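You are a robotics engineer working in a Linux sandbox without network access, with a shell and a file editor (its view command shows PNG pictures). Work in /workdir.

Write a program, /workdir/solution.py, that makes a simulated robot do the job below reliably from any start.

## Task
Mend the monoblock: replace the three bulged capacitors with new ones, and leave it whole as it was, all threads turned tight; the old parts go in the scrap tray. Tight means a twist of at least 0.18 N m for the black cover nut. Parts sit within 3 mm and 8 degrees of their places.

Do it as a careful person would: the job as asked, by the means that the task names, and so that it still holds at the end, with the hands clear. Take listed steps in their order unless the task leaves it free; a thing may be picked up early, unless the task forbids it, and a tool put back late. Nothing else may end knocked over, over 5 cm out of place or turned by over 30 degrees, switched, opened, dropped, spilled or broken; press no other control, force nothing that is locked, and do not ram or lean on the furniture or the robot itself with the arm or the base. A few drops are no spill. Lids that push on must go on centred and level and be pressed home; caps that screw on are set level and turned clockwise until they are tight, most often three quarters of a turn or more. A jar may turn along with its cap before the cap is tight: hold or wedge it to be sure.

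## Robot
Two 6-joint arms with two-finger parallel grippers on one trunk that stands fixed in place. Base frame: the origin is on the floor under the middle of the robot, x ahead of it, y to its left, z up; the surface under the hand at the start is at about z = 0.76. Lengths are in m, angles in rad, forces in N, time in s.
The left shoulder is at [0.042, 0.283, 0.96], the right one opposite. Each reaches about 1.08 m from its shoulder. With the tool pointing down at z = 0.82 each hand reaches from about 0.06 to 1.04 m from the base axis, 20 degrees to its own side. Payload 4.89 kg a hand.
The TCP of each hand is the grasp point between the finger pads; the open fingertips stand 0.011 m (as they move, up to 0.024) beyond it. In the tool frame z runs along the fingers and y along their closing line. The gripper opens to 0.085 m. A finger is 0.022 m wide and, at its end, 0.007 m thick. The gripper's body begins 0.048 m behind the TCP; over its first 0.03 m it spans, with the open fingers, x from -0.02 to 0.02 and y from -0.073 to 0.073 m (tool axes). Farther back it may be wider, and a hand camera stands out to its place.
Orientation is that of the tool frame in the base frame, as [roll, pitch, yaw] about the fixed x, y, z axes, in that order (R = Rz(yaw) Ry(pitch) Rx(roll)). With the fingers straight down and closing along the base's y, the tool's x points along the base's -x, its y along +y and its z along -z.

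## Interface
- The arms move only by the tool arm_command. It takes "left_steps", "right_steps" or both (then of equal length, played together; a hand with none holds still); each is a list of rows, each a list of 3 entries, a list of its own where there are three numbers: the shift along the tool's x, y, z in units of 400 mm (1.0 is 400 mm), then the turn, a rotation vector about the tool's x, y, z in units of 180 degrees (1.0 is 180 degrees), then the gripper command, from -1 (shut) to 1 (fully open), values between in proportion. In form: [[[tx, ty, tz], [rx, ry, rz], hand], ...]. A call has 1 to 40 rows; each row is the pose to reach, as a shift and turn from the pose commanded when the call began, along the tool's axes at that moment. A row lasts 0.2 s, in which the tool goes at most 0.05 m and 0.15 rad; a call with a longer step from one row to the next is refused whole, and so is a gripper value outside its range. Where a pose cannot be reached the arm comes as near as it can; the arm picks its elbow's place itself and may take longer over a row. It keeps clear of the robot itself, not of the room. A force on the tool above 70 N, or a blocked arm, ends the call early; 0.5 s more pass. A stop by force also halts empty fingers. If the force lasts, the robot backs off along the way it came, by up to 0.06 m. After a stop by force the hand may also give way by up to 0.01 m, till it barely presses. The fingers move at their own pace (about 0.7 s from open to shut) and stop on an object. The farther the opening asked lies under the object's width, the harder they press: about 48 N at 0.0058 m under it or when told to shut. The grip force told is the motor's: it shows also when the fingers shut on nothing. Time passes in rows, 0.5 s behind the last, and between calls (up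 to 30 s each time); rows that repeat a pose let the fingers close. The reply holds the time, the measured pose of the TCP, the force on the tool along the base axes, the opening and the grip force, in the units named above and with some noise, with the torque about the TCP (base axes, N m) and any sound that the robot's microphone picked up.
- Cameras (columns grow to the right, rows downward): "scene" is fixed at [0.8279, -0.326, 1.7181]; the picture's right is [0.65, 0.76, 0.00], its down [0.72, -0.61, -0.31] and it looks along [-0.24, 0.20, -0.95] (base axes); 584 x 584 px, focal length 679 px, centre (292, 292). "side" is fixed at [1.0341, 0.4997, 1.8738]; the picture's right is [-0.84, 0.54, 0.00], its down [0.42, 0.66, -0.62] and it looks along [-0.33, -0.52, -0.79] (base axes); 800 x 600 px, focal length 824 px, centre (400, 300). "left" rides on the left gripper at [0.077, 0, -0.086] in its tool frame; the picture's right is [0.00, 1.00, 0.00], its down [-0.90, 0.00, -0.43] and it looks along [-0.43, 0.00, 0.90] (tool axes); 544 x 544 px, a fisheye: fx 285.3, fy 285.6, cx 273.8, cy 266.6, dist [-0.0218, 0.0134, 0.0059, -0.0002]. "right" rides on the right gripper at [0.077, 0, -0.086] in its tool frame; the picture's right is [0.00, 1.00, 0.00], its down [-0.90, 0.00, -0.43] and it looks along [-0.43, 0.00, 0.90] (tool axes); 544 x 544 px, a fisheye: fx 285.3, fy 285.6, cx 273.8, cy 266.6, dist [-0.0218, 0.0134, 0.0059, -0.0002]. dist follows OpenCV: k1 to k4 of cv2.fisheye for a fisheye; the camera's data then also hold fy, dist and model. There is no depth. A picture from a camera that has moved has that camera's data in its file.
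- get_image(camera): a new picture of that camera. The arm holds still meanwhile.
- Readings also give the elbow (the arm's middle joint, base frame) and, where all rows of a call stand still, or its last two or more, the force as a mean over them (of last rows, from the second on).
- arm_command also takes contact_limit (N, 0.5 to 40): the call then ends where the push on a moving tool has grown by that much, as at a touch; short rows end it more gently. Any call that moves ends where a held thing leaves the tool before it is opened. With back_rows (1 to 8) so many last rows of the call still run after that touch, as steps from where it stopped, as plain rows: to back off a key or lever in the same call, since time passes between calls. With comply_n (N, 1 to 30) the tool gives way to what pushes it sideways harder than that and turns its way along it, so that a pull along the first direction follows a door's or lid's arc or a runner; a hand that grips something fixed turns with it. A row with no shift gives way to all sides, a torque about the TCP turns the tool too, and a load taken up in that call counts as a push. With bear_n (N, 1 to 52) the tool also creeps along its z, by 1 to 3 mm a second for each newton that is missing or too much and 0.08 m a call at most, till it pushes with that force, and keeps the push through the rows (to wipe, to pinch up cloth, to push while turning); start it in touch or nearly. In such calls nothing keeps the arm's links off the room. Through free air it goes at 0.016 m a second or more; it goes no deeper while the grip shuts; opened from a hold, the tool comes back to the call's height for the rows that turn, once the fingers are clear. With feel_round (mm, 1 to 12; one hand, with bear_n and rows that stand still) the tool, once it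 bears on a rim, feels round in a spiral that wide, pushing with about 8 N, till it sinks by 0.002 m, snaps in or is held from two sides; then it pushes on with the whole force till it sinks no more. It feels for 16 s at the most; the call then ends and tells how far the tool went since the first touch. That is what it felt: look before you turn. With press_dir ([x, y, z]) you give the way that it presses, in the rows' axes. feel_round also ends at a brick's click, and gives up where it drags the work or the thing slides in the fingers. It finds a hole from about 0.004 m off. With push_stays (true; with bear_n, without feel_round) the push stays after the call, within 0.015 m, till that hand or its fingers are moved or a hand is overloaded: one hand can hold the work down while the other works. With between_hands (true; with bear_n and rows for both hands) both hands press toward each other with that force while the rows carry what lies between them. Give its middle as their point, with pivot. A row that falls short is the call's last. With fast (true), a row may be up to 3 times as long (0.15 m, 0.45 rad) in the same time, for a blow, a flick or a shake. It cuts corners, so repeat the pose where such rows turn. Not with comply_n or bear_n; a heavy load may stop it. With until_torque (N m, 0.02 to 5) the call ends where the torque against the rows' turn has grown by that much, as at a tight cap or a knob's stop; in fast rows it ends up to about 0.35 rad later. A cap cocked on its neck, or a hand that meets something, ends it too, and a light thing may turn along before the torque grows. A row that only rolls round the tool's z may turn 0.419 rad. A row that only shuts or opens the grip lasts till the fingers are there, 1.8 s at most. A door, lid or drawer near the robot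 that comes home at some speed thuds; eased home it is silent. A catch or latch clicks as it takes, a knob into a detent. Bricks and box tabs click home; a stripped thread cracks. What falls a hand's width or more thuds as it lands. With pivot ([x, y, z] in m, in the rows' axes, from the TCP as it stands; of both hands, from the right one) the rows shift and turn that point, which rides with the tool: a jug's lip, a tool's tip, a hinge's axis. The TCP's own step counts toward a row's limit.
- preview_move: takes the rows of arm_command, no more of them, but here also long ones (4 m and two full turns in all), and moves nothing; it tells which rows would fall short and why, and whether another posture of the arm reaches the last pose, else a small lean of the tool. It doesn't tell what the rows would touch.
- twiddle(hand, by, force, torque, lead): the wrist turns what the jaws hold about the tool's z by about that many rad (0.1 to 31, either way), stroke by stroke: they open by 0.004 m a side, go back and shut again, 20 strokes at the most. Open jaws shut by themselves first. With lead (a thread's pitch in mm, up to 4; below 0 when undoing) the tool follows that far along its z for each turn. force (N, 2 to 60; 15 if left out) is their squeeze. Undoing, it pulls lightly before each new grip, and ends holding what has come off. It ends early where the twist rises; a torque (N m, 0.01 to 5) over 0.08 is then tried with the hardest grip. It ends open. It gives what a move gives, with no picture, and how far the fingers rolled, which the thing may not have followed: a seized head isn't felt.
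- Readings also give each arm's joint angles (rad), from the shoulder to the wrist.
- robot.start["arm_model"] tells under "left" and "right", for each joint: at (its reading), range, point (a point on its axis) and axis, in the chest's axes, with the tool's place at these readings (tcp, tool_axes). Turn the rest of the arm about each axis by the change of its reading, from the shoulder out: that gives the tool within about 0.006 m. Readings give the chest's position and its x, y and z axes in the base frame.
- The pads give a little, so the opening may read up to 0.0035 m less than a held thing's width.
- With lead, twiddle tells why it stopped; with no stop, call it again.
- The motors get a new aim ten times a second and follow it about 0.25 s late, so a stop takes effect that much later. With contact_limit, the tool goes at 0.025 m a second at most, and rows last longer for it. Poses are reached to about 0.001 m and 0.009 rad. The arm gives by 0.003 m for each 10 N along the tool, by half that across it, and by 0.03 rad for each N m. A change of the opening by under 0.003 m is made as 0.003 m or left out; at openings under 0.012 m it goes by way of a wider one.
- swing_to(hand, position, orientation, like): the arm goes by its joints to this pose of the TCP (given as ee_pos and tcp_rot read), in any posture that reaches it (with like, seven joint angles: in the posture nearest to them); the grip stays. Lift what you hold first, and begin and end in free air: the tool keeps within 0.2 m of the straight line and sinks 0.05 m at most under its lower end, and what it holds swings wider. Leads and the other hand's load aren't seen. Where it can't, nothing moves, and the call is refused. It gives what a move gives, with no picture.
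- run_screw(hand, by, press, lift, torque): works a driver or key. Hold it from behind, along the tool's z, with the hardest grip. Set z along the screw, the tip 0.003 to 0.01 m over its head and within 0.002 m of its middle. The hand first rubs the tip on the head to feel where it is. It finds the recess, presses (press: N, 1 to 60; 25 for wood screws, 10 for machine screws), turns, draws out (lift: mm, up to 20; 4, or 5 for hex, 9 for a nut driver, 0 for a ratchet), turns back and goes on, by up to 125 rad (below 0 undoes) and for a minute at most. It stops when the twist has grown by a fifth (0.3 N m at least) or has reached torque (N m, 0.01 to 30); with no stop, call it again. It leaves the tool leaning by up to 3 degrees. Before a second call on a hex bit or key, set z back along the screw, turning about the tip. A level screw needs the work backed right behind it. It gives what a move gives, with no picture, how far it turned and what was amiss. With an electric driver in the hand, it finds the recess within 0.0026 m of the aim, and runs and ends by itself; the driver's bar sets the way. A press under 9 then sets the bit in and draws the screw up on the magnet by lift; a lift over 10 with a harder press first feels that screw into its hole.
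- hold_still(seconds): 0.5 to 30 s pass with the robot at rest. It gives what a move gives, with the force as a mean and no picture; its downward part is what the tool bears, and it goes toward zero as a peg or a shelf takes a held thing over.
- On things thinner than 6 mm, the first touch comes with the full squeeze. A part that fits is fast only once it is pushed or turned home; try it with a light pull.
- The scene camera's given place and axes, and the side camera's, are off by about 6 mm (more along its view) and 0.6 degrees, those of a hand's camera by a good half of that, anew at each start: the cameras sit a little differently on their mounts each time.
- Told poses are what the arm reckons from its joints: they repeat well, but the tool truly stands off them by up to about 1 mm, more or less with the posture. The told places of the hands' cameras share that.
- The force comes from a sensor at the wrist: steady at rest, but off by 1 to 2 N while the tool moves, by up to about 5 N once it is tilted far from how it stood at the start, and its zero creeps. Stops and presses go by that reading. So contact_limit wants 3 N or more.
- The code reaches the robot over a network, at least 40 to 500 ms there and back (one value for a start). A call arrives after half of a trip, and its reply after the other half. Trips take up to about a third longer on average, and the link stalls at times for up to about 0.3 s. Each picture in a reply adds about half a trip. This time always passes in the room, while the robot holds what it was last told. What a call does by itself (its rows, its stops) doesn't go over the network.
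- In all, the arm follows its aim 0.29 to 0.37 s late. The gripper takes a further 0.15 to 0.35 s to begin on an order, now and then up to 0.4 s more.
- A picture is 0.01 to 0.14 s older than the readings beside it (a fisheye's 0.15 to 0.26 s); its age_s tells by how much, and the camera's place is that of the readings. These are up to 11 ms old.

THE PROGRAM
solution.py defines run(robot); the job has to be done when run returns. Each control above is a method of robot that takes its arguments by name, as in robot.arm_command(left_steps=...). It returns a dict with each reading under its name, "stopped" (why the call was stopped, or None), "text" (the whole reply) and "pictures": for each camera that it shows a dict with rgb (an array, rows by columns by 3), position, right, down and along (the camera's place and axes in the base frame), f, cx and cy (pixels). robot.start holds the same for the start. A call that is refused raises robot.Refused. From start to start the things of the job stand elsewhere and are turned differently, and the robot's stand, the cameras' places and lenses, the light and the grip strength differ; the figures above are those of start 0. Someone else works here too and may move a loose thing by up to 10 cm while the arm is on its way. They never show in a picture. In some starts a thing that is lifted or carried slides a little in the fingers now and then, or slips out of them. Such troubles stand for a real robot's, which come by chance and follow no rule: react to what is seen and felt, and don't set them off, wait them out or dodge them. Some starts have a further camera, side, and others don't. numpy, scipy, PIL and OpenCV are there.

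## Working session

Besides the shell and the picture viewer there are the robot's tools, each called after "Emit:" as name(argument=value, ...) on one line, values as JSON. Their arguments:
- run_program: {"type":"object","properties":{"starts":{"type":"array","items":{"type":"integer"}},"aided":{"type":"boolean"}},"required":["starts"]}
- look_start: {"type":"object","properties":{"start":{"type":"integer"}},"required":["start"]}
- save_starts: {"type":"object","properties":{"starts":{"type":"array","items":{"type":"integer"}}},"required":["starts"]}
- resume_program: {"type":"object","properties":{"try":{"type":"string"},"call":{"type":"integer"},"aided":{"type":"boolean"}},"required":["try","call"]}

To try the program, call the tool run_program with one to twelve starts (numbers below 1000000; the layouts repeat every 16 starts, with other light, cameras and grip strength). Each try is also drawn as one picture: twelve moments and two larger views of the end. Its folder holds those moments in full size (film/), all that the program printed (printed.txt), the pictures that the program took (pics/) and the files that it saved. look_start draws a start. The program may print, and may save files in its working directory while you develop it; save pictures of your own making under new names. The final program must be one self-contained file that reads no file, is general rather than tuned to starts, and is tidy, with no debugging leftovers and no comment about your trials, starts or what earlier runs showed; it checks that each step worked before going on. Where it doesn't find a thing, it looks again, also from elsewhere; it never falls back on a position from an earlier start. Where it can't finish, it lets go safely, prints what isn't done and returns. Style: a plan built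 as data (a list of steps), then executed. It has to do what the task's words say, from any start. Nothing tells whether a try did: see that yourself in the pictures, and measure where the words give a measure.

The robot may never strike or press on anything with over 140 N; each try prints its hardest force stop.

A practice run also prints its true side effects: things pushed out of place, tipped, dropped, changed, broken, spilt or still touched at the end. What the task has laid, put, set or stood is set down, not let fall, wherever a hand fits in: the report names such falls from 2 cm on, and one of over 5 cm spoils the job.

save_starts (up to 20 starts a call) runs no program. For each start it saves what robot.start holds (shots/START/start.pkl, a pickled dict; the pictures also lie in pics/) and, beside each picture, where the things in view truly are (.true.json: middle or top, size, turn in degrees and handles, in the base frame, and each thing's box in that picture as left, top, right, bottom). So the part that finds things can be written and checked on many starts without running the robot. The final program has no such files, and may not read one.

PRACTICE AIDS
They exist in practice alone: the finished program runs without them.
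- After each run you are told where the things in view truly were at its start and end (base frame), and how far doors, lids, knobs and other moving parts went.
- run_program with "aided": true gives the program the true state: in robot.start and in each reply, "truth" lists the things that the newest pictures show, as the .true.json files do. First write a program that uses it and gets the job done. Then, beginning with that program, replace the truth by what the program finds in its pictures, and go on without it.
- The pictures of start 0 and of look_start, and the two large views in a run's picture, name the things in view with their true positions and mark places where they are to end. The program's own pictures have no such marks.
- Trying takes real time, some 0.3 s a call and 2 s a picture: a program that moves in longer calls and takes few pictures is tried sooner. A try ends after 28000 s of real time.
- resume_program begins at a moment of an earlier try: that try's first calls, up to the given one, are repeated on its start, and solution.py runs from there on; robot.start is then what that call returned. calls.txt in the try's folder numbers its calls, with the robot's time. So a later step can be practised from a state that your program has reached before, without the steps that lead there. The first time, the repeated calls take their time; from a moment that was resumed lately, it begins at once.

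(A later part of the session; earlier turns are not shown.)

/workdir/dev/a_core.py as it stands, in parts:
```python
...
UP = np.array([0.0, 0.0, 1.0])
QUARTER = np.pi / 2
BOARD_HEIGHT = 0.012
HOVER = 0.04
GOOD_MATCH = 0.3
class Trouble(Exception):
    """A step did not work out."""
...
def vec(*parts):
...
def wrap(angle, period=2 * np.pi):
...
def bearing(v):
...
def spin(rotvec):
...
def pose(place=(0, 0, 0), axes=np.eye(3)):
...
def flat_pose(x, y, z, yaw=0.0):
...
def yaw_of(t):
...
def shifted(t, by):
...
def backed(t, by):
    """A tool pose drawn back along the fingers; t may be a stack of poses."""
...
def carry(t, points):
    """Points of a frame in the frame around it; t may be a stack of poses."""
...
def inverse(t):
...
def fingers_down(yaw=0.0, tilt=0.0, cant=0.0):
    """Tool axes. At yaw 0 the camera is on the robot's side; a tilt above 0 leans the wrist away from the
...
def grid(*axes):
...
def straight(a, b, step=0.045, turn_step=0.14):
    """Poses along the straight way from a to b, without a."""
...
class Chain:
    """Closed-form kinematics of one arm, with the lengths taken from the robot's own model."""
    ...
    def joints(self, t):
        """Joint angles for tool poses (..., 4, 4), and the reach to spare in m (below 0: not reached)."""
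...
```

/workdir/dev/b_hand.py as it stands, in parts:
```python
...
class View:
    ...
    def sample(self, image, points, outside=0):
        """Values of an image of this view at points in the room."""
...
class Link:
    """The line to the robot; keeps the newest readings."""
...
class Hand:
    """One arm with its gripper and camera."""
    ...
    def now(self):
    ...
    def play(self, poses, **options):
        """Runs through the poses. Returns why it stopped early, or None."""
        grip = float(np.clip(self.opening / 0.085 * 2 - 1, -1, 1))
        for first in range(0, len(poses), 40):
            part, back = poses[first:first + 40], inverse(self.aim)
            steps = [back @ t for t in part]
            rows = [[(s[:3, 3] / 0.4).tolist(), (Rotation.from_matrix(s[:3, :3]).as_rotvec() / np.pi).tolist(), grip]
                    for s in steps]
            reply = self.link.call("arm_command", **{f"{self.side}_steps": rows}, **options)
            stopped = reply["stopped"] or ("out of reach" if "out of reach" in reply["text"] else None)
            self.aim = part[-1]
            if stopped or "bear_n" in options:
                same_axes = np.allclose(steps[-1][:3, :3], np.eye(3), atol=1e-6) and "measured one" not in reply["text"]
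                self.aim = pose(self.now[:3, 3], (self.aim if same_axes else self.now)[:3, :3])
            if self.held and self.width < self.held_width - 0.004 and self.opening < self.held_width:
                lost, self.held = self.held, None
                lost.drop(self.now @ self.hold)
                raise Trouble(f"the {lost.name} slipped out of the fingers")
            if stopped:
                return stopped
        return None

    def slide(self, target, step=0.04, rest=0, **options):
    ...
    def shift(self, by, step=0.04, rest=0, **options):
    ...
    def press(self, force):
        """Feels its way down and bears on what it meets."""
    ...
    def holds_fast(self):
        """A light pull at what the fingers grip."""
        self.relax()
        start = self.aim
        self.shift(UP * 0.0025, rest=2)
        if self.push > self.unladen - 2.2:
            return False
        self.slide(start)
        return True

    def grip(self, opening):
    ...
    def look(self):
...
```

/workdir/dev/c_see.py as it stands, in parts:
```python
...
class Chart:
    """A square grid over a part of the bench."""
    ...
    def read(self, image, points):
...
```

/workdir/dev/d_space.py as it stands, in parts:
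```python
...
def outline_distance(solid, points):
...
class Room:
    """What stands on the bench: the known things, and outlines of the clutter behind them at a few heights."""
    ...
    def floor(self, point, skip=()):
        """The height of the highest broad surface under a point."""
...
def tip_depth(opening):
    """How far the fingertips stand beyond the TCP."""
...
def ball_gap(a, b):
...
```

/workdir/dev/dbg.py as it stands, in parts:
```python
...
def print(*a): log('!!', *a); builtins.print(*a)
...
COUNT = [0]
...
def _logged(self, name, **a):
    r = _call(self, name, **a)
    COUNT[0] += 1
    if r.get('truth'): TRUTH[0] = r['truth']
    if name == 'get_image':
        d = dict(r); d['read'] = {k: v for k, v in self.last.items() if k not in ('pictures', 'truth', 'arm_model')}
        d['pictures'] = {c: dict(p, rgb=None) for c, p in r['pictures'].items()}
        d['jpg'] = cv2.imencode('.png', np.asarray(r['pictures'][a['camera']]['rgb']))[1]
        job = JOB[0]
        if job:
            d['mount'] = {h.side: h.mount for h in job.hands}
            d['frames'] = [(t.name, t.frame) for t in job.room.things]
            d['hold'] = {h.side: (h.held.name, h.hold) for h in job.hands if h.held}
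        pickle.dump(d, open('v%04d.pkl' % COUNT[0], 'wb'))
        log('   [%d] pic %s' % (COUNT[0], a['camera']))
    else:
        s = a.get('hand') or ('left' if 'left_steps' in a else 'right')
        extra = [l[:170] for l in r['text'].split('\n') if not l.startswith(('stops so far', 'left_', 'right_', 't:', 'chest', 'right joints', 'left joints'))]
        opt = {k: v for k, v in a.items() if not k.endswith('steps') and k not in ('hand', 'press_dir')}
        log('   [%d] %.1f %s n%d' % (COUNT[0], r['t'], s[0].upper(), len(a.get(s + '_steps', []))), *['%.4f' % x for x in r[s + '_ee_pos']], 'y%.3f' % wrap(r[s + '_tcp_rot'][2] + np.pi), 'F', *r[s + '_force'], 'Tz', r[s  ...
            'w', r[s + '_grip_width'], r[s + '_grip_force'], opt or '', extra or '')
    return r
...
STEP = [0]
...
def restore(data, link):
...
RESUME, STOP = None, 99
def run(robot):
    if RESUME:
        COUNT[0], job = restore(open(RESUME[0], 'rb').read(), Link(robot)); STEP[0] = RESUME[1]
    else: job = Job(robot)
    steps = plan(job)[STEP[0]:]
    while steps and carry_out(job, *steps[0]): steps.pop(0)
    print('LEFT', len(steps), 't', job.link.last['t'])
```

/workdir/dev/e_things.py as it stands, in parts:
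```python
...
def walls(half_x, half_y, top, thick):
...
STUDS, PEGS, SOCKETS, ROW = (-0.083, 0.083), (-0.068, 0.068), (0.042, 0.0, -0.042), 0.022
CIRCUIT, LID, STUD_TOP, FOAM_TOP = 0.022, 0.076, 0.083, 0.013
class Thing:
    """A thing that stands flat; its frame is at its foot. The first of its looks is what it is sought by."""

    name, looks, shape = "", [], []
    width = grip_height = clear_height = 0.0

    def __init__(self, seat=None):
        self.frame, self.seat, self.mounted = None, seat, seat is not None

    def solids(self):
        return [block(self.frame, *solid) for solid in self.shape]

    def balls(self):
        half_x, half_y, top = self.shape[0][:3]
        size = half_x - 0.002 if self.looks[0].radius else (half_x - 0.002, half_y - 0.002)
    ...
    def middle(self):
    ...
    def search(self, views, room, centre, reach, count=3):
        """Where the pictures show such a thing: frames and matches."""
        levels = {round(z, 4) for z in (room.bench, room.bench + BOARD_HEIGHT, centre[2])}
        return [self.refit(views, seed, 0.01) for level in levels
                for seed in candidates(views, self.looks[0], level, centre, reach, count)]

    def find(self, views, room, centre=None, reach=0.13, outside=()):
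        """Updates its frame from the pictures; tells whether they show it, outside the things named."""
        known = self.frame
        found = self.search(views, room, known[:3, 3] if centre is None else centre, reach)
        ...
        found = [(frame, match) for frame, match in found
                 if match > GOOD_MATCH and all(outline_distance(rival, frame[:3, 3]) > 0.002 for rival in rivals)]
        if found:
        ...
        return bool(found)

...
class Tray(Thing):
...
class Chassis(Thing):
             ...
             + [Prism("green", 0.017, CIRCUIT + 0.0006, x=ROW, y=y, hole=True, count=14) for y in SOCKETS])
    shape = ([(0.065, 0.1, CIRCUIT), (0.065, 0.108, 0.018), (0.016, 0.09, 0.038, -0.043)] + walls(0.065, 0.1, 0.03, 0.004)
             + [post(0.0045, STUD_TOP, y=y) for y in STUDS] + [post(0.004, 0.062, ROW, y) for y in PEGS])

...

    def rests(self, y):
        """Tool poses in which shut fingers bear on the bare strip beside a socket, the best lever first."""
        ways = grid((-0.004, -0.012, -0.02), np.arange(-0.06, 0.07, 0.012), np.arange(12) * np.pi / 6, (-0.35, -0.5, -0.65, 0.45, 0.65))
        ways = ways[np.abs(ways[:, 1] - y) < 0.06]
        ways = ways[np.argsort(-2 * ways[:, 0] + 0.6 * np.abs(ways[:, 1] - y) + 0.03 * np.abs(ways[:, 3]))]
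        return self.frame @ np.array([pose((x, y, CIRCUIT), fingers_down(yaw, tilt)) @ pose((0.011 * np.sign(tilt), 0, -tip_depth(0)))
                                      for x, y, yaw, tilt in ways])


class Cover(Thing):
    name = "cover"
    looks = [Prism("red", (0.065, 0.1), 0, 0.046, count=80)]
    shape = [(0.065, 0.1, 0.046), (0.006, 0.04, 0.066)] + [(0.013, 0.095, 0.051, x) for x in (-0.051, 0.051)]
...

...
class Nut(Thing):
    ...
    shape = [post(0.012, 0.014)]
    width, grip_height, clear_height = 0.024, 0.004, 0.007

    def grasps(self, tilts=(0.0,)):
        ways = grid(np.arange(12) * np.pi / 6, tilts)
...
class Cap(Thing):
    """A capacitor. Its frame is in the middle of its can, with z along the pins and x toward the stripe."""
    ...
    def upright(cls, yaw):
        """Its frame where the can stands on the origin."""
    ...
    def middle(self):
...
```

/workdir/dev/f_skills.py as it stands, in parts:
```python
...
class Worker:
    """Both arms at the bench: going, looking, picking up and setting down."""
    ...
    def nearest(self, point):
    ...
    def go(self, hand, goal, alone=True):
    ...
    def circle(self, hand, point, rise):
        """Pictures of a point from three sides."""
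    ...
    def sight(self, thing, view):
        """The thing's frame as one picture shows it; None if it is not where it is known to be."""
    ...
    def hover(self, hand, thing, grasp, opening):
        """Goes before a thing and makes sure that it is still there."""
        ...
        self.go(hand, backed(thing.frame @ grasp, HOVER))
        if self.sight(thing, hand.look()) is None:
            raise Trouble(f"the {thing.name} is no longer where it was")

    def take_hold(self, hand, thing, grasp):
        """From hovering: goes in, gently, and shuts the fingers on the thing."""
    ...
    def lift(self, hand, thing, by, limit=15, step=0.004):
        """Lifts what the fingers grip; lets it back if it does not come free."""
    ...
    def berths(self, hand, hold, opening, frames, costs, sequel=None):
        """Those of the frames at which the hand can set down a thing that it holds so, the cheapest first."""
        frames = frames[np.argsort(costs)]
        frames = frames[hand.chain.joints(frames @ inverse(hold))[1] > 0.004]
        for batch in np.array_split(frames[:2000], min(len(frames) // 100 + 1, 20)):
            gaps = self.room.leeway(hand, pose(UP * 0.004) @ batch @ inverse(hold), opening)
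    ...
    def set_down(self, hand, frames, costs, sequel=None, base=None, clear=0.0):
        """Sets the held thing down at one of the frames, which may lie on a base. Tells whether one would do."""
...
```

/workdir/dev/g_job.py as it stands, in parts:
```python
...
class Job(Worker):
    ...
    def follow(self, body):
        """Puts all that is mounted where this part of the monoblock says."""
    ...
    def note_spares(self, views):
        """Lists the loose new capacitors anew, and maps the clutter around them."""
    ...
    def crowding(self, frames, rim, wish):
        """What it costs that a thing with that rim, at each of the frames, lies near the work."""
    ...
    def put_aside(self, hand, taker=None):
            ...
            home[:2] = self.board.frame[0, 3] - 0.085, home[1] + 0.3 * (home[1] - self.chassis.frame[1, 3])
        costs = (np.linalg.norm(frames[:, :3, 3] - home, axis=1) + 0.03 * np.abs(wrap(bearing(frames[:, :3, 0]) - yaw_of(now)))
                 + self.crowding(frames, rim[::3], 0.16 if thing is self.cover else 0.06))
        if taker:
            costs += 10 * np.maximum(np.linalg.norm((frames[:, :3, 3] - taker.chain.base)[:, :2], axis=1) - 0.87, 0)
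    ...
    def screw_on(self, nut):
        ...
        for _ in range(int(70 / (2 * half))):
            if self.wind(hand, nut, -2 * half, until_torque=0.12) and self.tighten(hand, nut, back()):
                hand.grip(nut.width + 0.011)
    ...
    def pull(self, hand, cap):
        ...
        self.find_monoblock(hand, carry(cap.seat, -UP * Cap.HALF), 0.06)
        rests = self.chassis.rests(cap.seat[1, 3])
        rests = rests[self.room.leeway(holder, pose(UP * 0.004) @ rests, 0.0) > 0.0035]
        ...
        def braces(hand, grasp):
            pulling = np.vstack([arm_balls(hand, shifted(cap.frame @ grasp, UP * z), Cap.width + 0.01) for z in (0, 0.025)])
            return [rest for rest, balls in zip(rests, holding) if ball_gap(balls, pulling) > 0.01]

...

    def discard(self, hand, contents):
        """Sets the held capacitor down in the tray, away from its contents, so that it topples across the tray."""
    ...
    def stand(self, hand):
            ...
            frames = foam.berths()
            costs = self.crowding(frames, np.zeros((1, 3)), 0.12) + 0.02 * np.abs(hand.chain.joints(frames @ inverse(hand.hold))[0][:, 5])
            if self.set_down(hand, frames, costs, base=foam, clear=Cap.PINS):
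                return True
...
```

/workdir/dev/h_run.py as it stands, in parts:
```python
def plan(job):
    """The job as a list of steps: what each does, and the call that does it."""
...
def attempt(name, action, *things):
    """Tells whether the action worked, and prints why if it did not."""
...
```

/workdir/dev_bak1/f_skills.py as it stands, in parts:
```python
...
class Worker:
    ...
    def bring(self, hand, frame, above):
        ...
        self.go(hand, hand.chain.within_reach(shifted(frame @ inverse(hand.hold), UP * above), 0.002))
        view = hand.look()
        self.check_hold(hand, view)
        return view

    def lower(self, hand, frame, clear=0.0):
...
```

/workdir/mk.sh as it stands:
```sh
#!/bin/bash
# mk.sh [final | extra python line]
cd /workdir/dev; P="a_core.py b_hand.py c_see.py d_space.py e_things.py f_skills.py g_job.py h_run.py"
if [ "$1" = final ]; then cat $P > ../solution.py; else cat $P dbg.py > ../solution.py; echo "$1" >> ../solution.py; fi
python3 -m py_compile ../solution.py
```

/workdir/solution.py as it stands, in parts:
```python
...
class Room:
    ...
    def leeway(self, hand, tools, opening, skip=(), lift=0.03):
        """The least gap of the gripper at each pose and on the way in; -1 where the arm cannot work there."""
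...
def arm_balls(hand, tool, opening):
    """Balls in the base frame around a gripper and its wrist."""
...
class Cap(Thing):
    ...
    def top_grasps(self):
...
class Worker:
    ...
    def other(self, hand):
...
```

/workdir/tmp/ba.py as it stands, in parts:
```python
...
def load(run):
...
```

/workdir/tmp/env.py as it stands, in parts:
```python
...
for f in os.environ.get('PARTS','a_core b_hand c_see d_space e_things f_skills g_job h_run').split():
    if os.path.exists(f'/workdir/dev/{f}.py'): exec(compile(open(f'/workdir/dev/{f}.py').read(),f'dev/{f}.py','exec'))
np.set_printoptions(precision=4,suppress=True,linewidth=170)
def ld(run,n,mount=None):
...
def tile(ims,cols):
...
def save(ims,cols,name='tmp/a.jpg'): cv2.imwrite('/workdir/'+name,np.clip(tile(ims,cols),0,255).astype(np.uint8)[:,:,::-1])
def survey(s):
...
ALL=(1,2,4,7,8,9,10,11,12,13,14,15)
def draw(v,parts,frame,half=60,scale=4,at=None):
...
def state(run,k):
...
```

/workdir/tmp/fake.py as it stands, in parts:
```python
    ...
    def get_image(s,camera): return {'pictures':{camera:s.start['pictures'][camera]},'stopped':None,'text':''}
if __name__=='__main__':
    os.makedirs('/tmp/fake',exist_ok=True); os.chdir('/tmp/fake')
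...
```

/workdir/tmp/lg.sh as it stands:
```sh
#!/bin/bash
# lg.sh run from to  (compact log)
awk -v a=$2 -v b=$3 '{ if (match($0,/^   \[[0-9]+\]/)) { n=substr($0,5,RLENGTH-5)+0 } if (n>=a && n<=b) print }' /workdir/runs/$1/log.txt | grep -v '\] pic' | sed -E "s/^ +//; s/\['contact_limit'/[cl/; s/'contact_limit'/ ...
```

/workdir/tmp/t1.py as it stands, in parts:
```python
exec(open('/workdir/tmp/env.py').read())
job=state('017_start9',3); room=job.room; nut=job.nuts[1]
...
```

```bash
cd /workdir && python3 - <<'E'
import re
def sub(f,a,b,n=1):
    s=open(f'dev/{f}.py').read(); assert s.count(a)>=1,(f,a); open(f'dev/{f}.py','w').write(s.replace(a,b))
sub('b_hand','''        start = self.aim
        self.shift(UP * 0.0025, rest=2)
        if self.push > self.unladen - 2.2:
            return False''','''        start, height = self.aim, self.now[2, 3]
        self.shift(UP * 0.0025, rest=2)
        if self.push > self.unladen - 3 and self.now[2, 3] - height > 0.001:
            return False''')
sub('g_job','if ball_gap(balls, pulling) > 0.01]','if ball_gap(balls, pulling) > 0.006]')
sub('f_skills','''        frames = frames[np.argsort(costs)]
        frames = frames[hand.chain.joints(frames @ inverse(hold))[1] > 0.004]
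''','''        joints, spare = hand.chain.joints(frames @ inverse(hold))
        order = np.argsort(costs + 0.02 * np.abs(joints[:, 5] - hand.chain.joints(hand.aim)[0][5]))
        frames = frames[order[spare[order] > 0.004]]
''')
sub('g_job','''        costs = (np.linalg.norm(frames[:, :3, 3] - home, axis=1) + 0.03 * np.abs(wrap(bearing(frames[:, :3, 0]) - yaw_of(now)))
                 + self.crowding(frames, rim[::3], 0.16 if thing is self.cover else 0.06))
''','''        costs = np.linalg.norm(frames[:, :3, 3] - home, axis=1) + self.crowding(frames, rim[::3], 0.16 if thing is self.cover else 0.06)
''')
sub('g_job','''            costs = self.crowding(frames, np.zeros((1, 3)), 0.12) + 0.02 * np.abs(hand.chain.joints(frames @ inverse(hand.hold))[0][:, 5])
            if self.set_down(hand, frames, costs, base=foam, clear=Cap.PINS):''','''            if self.set_down(hand, frames, self.crowding(frames, np.zeros((1, 3)), 0.12), base=foam, clear=Cap.PINS):''')
sub('e_things','''    width = grip_height = clear_height = 0.0
''','''    width = grip_height = clear_height = 0.0
    least_match = GOOD_MATCH
''')
sub('e_things','''(room.bench, room.bench + BOARD_HEIGHT, centre[2])}''','''(room.bench, room.bench + BOARD_HEIGHT, centre[2], room.floor(centre, [self]))}''')
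sub('e_things','''if match > GOOD_MATCH and all(outline_distance(rival''','''if match > self.least_match and all(outline_distance(rival''')
sub('e_things','''    width, grip_height, clear_height = 0.024, 0.004, 0.007
''','''    width, grip_height, clear_height = 0.024, 0.004, 0.007
    least_match = 0.6
''')
sub('dbg','''    if RESUME:
        COUNT[0], job = restore(open(RESUME[0], 'rb').read(), Link(robot)); STEP[0] = RESUME[1]
''','''    if robot.start['t'] > 0:
        import glob
        best = []
        for f in [f for pattern in RESUME for f in glob.glob('/workdir/runs/' + pattern)]:
            n, job = restore(open(f, 'rb').read(), Link(robot))
            t = float([l for l in open(f[:-11] + 'calls.txt') if l.startswith('%d ' % n)][0].split()[1])
            best.append((sum(np.linalg.norm(h.aim[:3, 3] - h.now[:3, 3]) for h in job.hands) + 0.001 * abs(t - robot.start['t']), f, n, job))
        off, f, COUNT[0], job = min(best, key=lambda b: b[0]); STEP[0] = int(f[-6:-4]); print('resumed', f[13:], '%.4f' % off)
''')
E
./mk.sh "RESUME=['017_*/state06.pkl']"
```

```text
(no output)
```

Emit:
resume_program(try="017_start0", call=250, aided=true)

```text
start 0: the program ran to its end; ended at 601 s after 129 calls; force stops 0; side effects: none; picture: runs/018_start0/film.png
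truly, at the start (base frame, m): finned cover middle [0.738, -0.01, 0.835], turned -90.0 degrees; new capacitor middle [0.645, -0.253, 0.784], turned 47.0 degrees; new capacitor middle [0.845, -0.19, 0.778], turned -49.0 degrees; new capacitor middle [0.646, -0.162, 0.784], turned 46.0 degrees; black cover nut middle [0.738, 0.073, 0.855], turned -90.0 degrees; black cover nut middle [0.738, -0.093, 0.855], turned -90.0 degrees; scrap tray top [0.723, -0.342, 0.776], turned -90.0 degrees; scrap tray middle [0.723, -0.342, 0.784], turned -90.0 degrees; monoblock chassis middle [0.738, -0.007, 0.813], turned -90.0 degrees; teal job board middle [0.708, -0.03, 0.772], turned -90.0 degrees; cross screwdriver middle [0.94, 0.19, 0.775], turned -6.0 degrees; flat screwdriver middle [0.95, 0.135, 0.775], turned 5.0 degrees; sponge middle [0.9, -0.32, 0.776]; steel parts dish middle [0.92, 0.37, 0.781], turned -90.0 degrees; pliers middle [0.94, 0.042, 0.768], turned -10.0 degrees; insulating tape middle [0.89, -0.05, 0.769], turned -90.0 degrees
truly, at the end (base frame, m): clamp bar middle [0.677, 0.369, 0.768], turned 1.0 degrees; finned cover middle [0.718, 0.219, 0.805], turned -179.0 degrees; new capacitor middle [0.646, -0.253, 0.785], turned 47.0 degrees; new capacitor middle [0.845, -0.19, 0.778], turned -49.0 degrees; new capacitor middle [0.647, -0.161, 0.785], turned 46.0 degrees; black cover nut middle [0.63, 0.099, 0.779], turned 35.0 degrees; black cover nut middle [0.618, -0.072, 0.779], turned 32.0 degrees; bulged capacitor middle [0.761, 0.032, 0.806], turned -89.0 degrees; bulged capacitor middle [0.762, -0.01, 0.806], turned -89.0 degrees; bulged capacitor middle [0.762, -0.052, 0.806], turned -89.0 degrees; scrap tray top [0.723, -0.342, 0.776], turned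 -90.0 degrees; monoblock chassis middle [0.74, -0.007, 0.813], turned -89.0 degrees; teal job board middle [0.708, -0.03, 0.772], turned -90.0 degrees; insulating tape middle [0.89, -0.05, 0.769], turned -90.0 degrees; pliers middle [0.94, 0.042, 0.768], turned -10.0 degrees; flat screwdriver middle [0.95, 0.135, 0.775], turned 5.0 degrees
resumed /017_start0/state06.pkl 0.0009
pull a bulged capacitor and scrap it: there is no clear way for the arm
pull a bulged capacitor and scrap it: there is no clear way for the arm
pull a bulged capacitor and scrap it: there is no clear way for the arm
pull a bulged capacitor and scrap it: there is no clear way for the arm
pull a bulged capacitor and scrap it: there is no clear way for the arm
pull a bulged capacitor and scrap it: there is no clear way for the arm
LEFT 11 t 600.6
```

```bash
cd /workdir; ls runs | tail -3; grep -nE '^==|^!!' runs/018*/log.txt | head -60
```

```text
017_start3
017_start9
018_start0
1:!! resumed /017_start0/state06.pkl 0.0009
2:== step 6 pull a bulged capacitor and scrap it call 250 wall 1146
27:!! pull a bulged capacitor and scrap it: there is no clear way for the arm
54:!! pull a bulged capacitor and scrap it: there is no clear way for the arm
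81:!! pull a bulged capacitor and scrap it: there is no clear way for the arm
109:!! pull a bulged capacitor and scrap it: there is no clear way for the arm
135:!! pull a bulged capacitor and scrap it: there is no clear way for the arm
164:!! pull a bulged capacitor and scrap it: there is no clear way for the arm
168:!! LEFT 11 t 600.6
```

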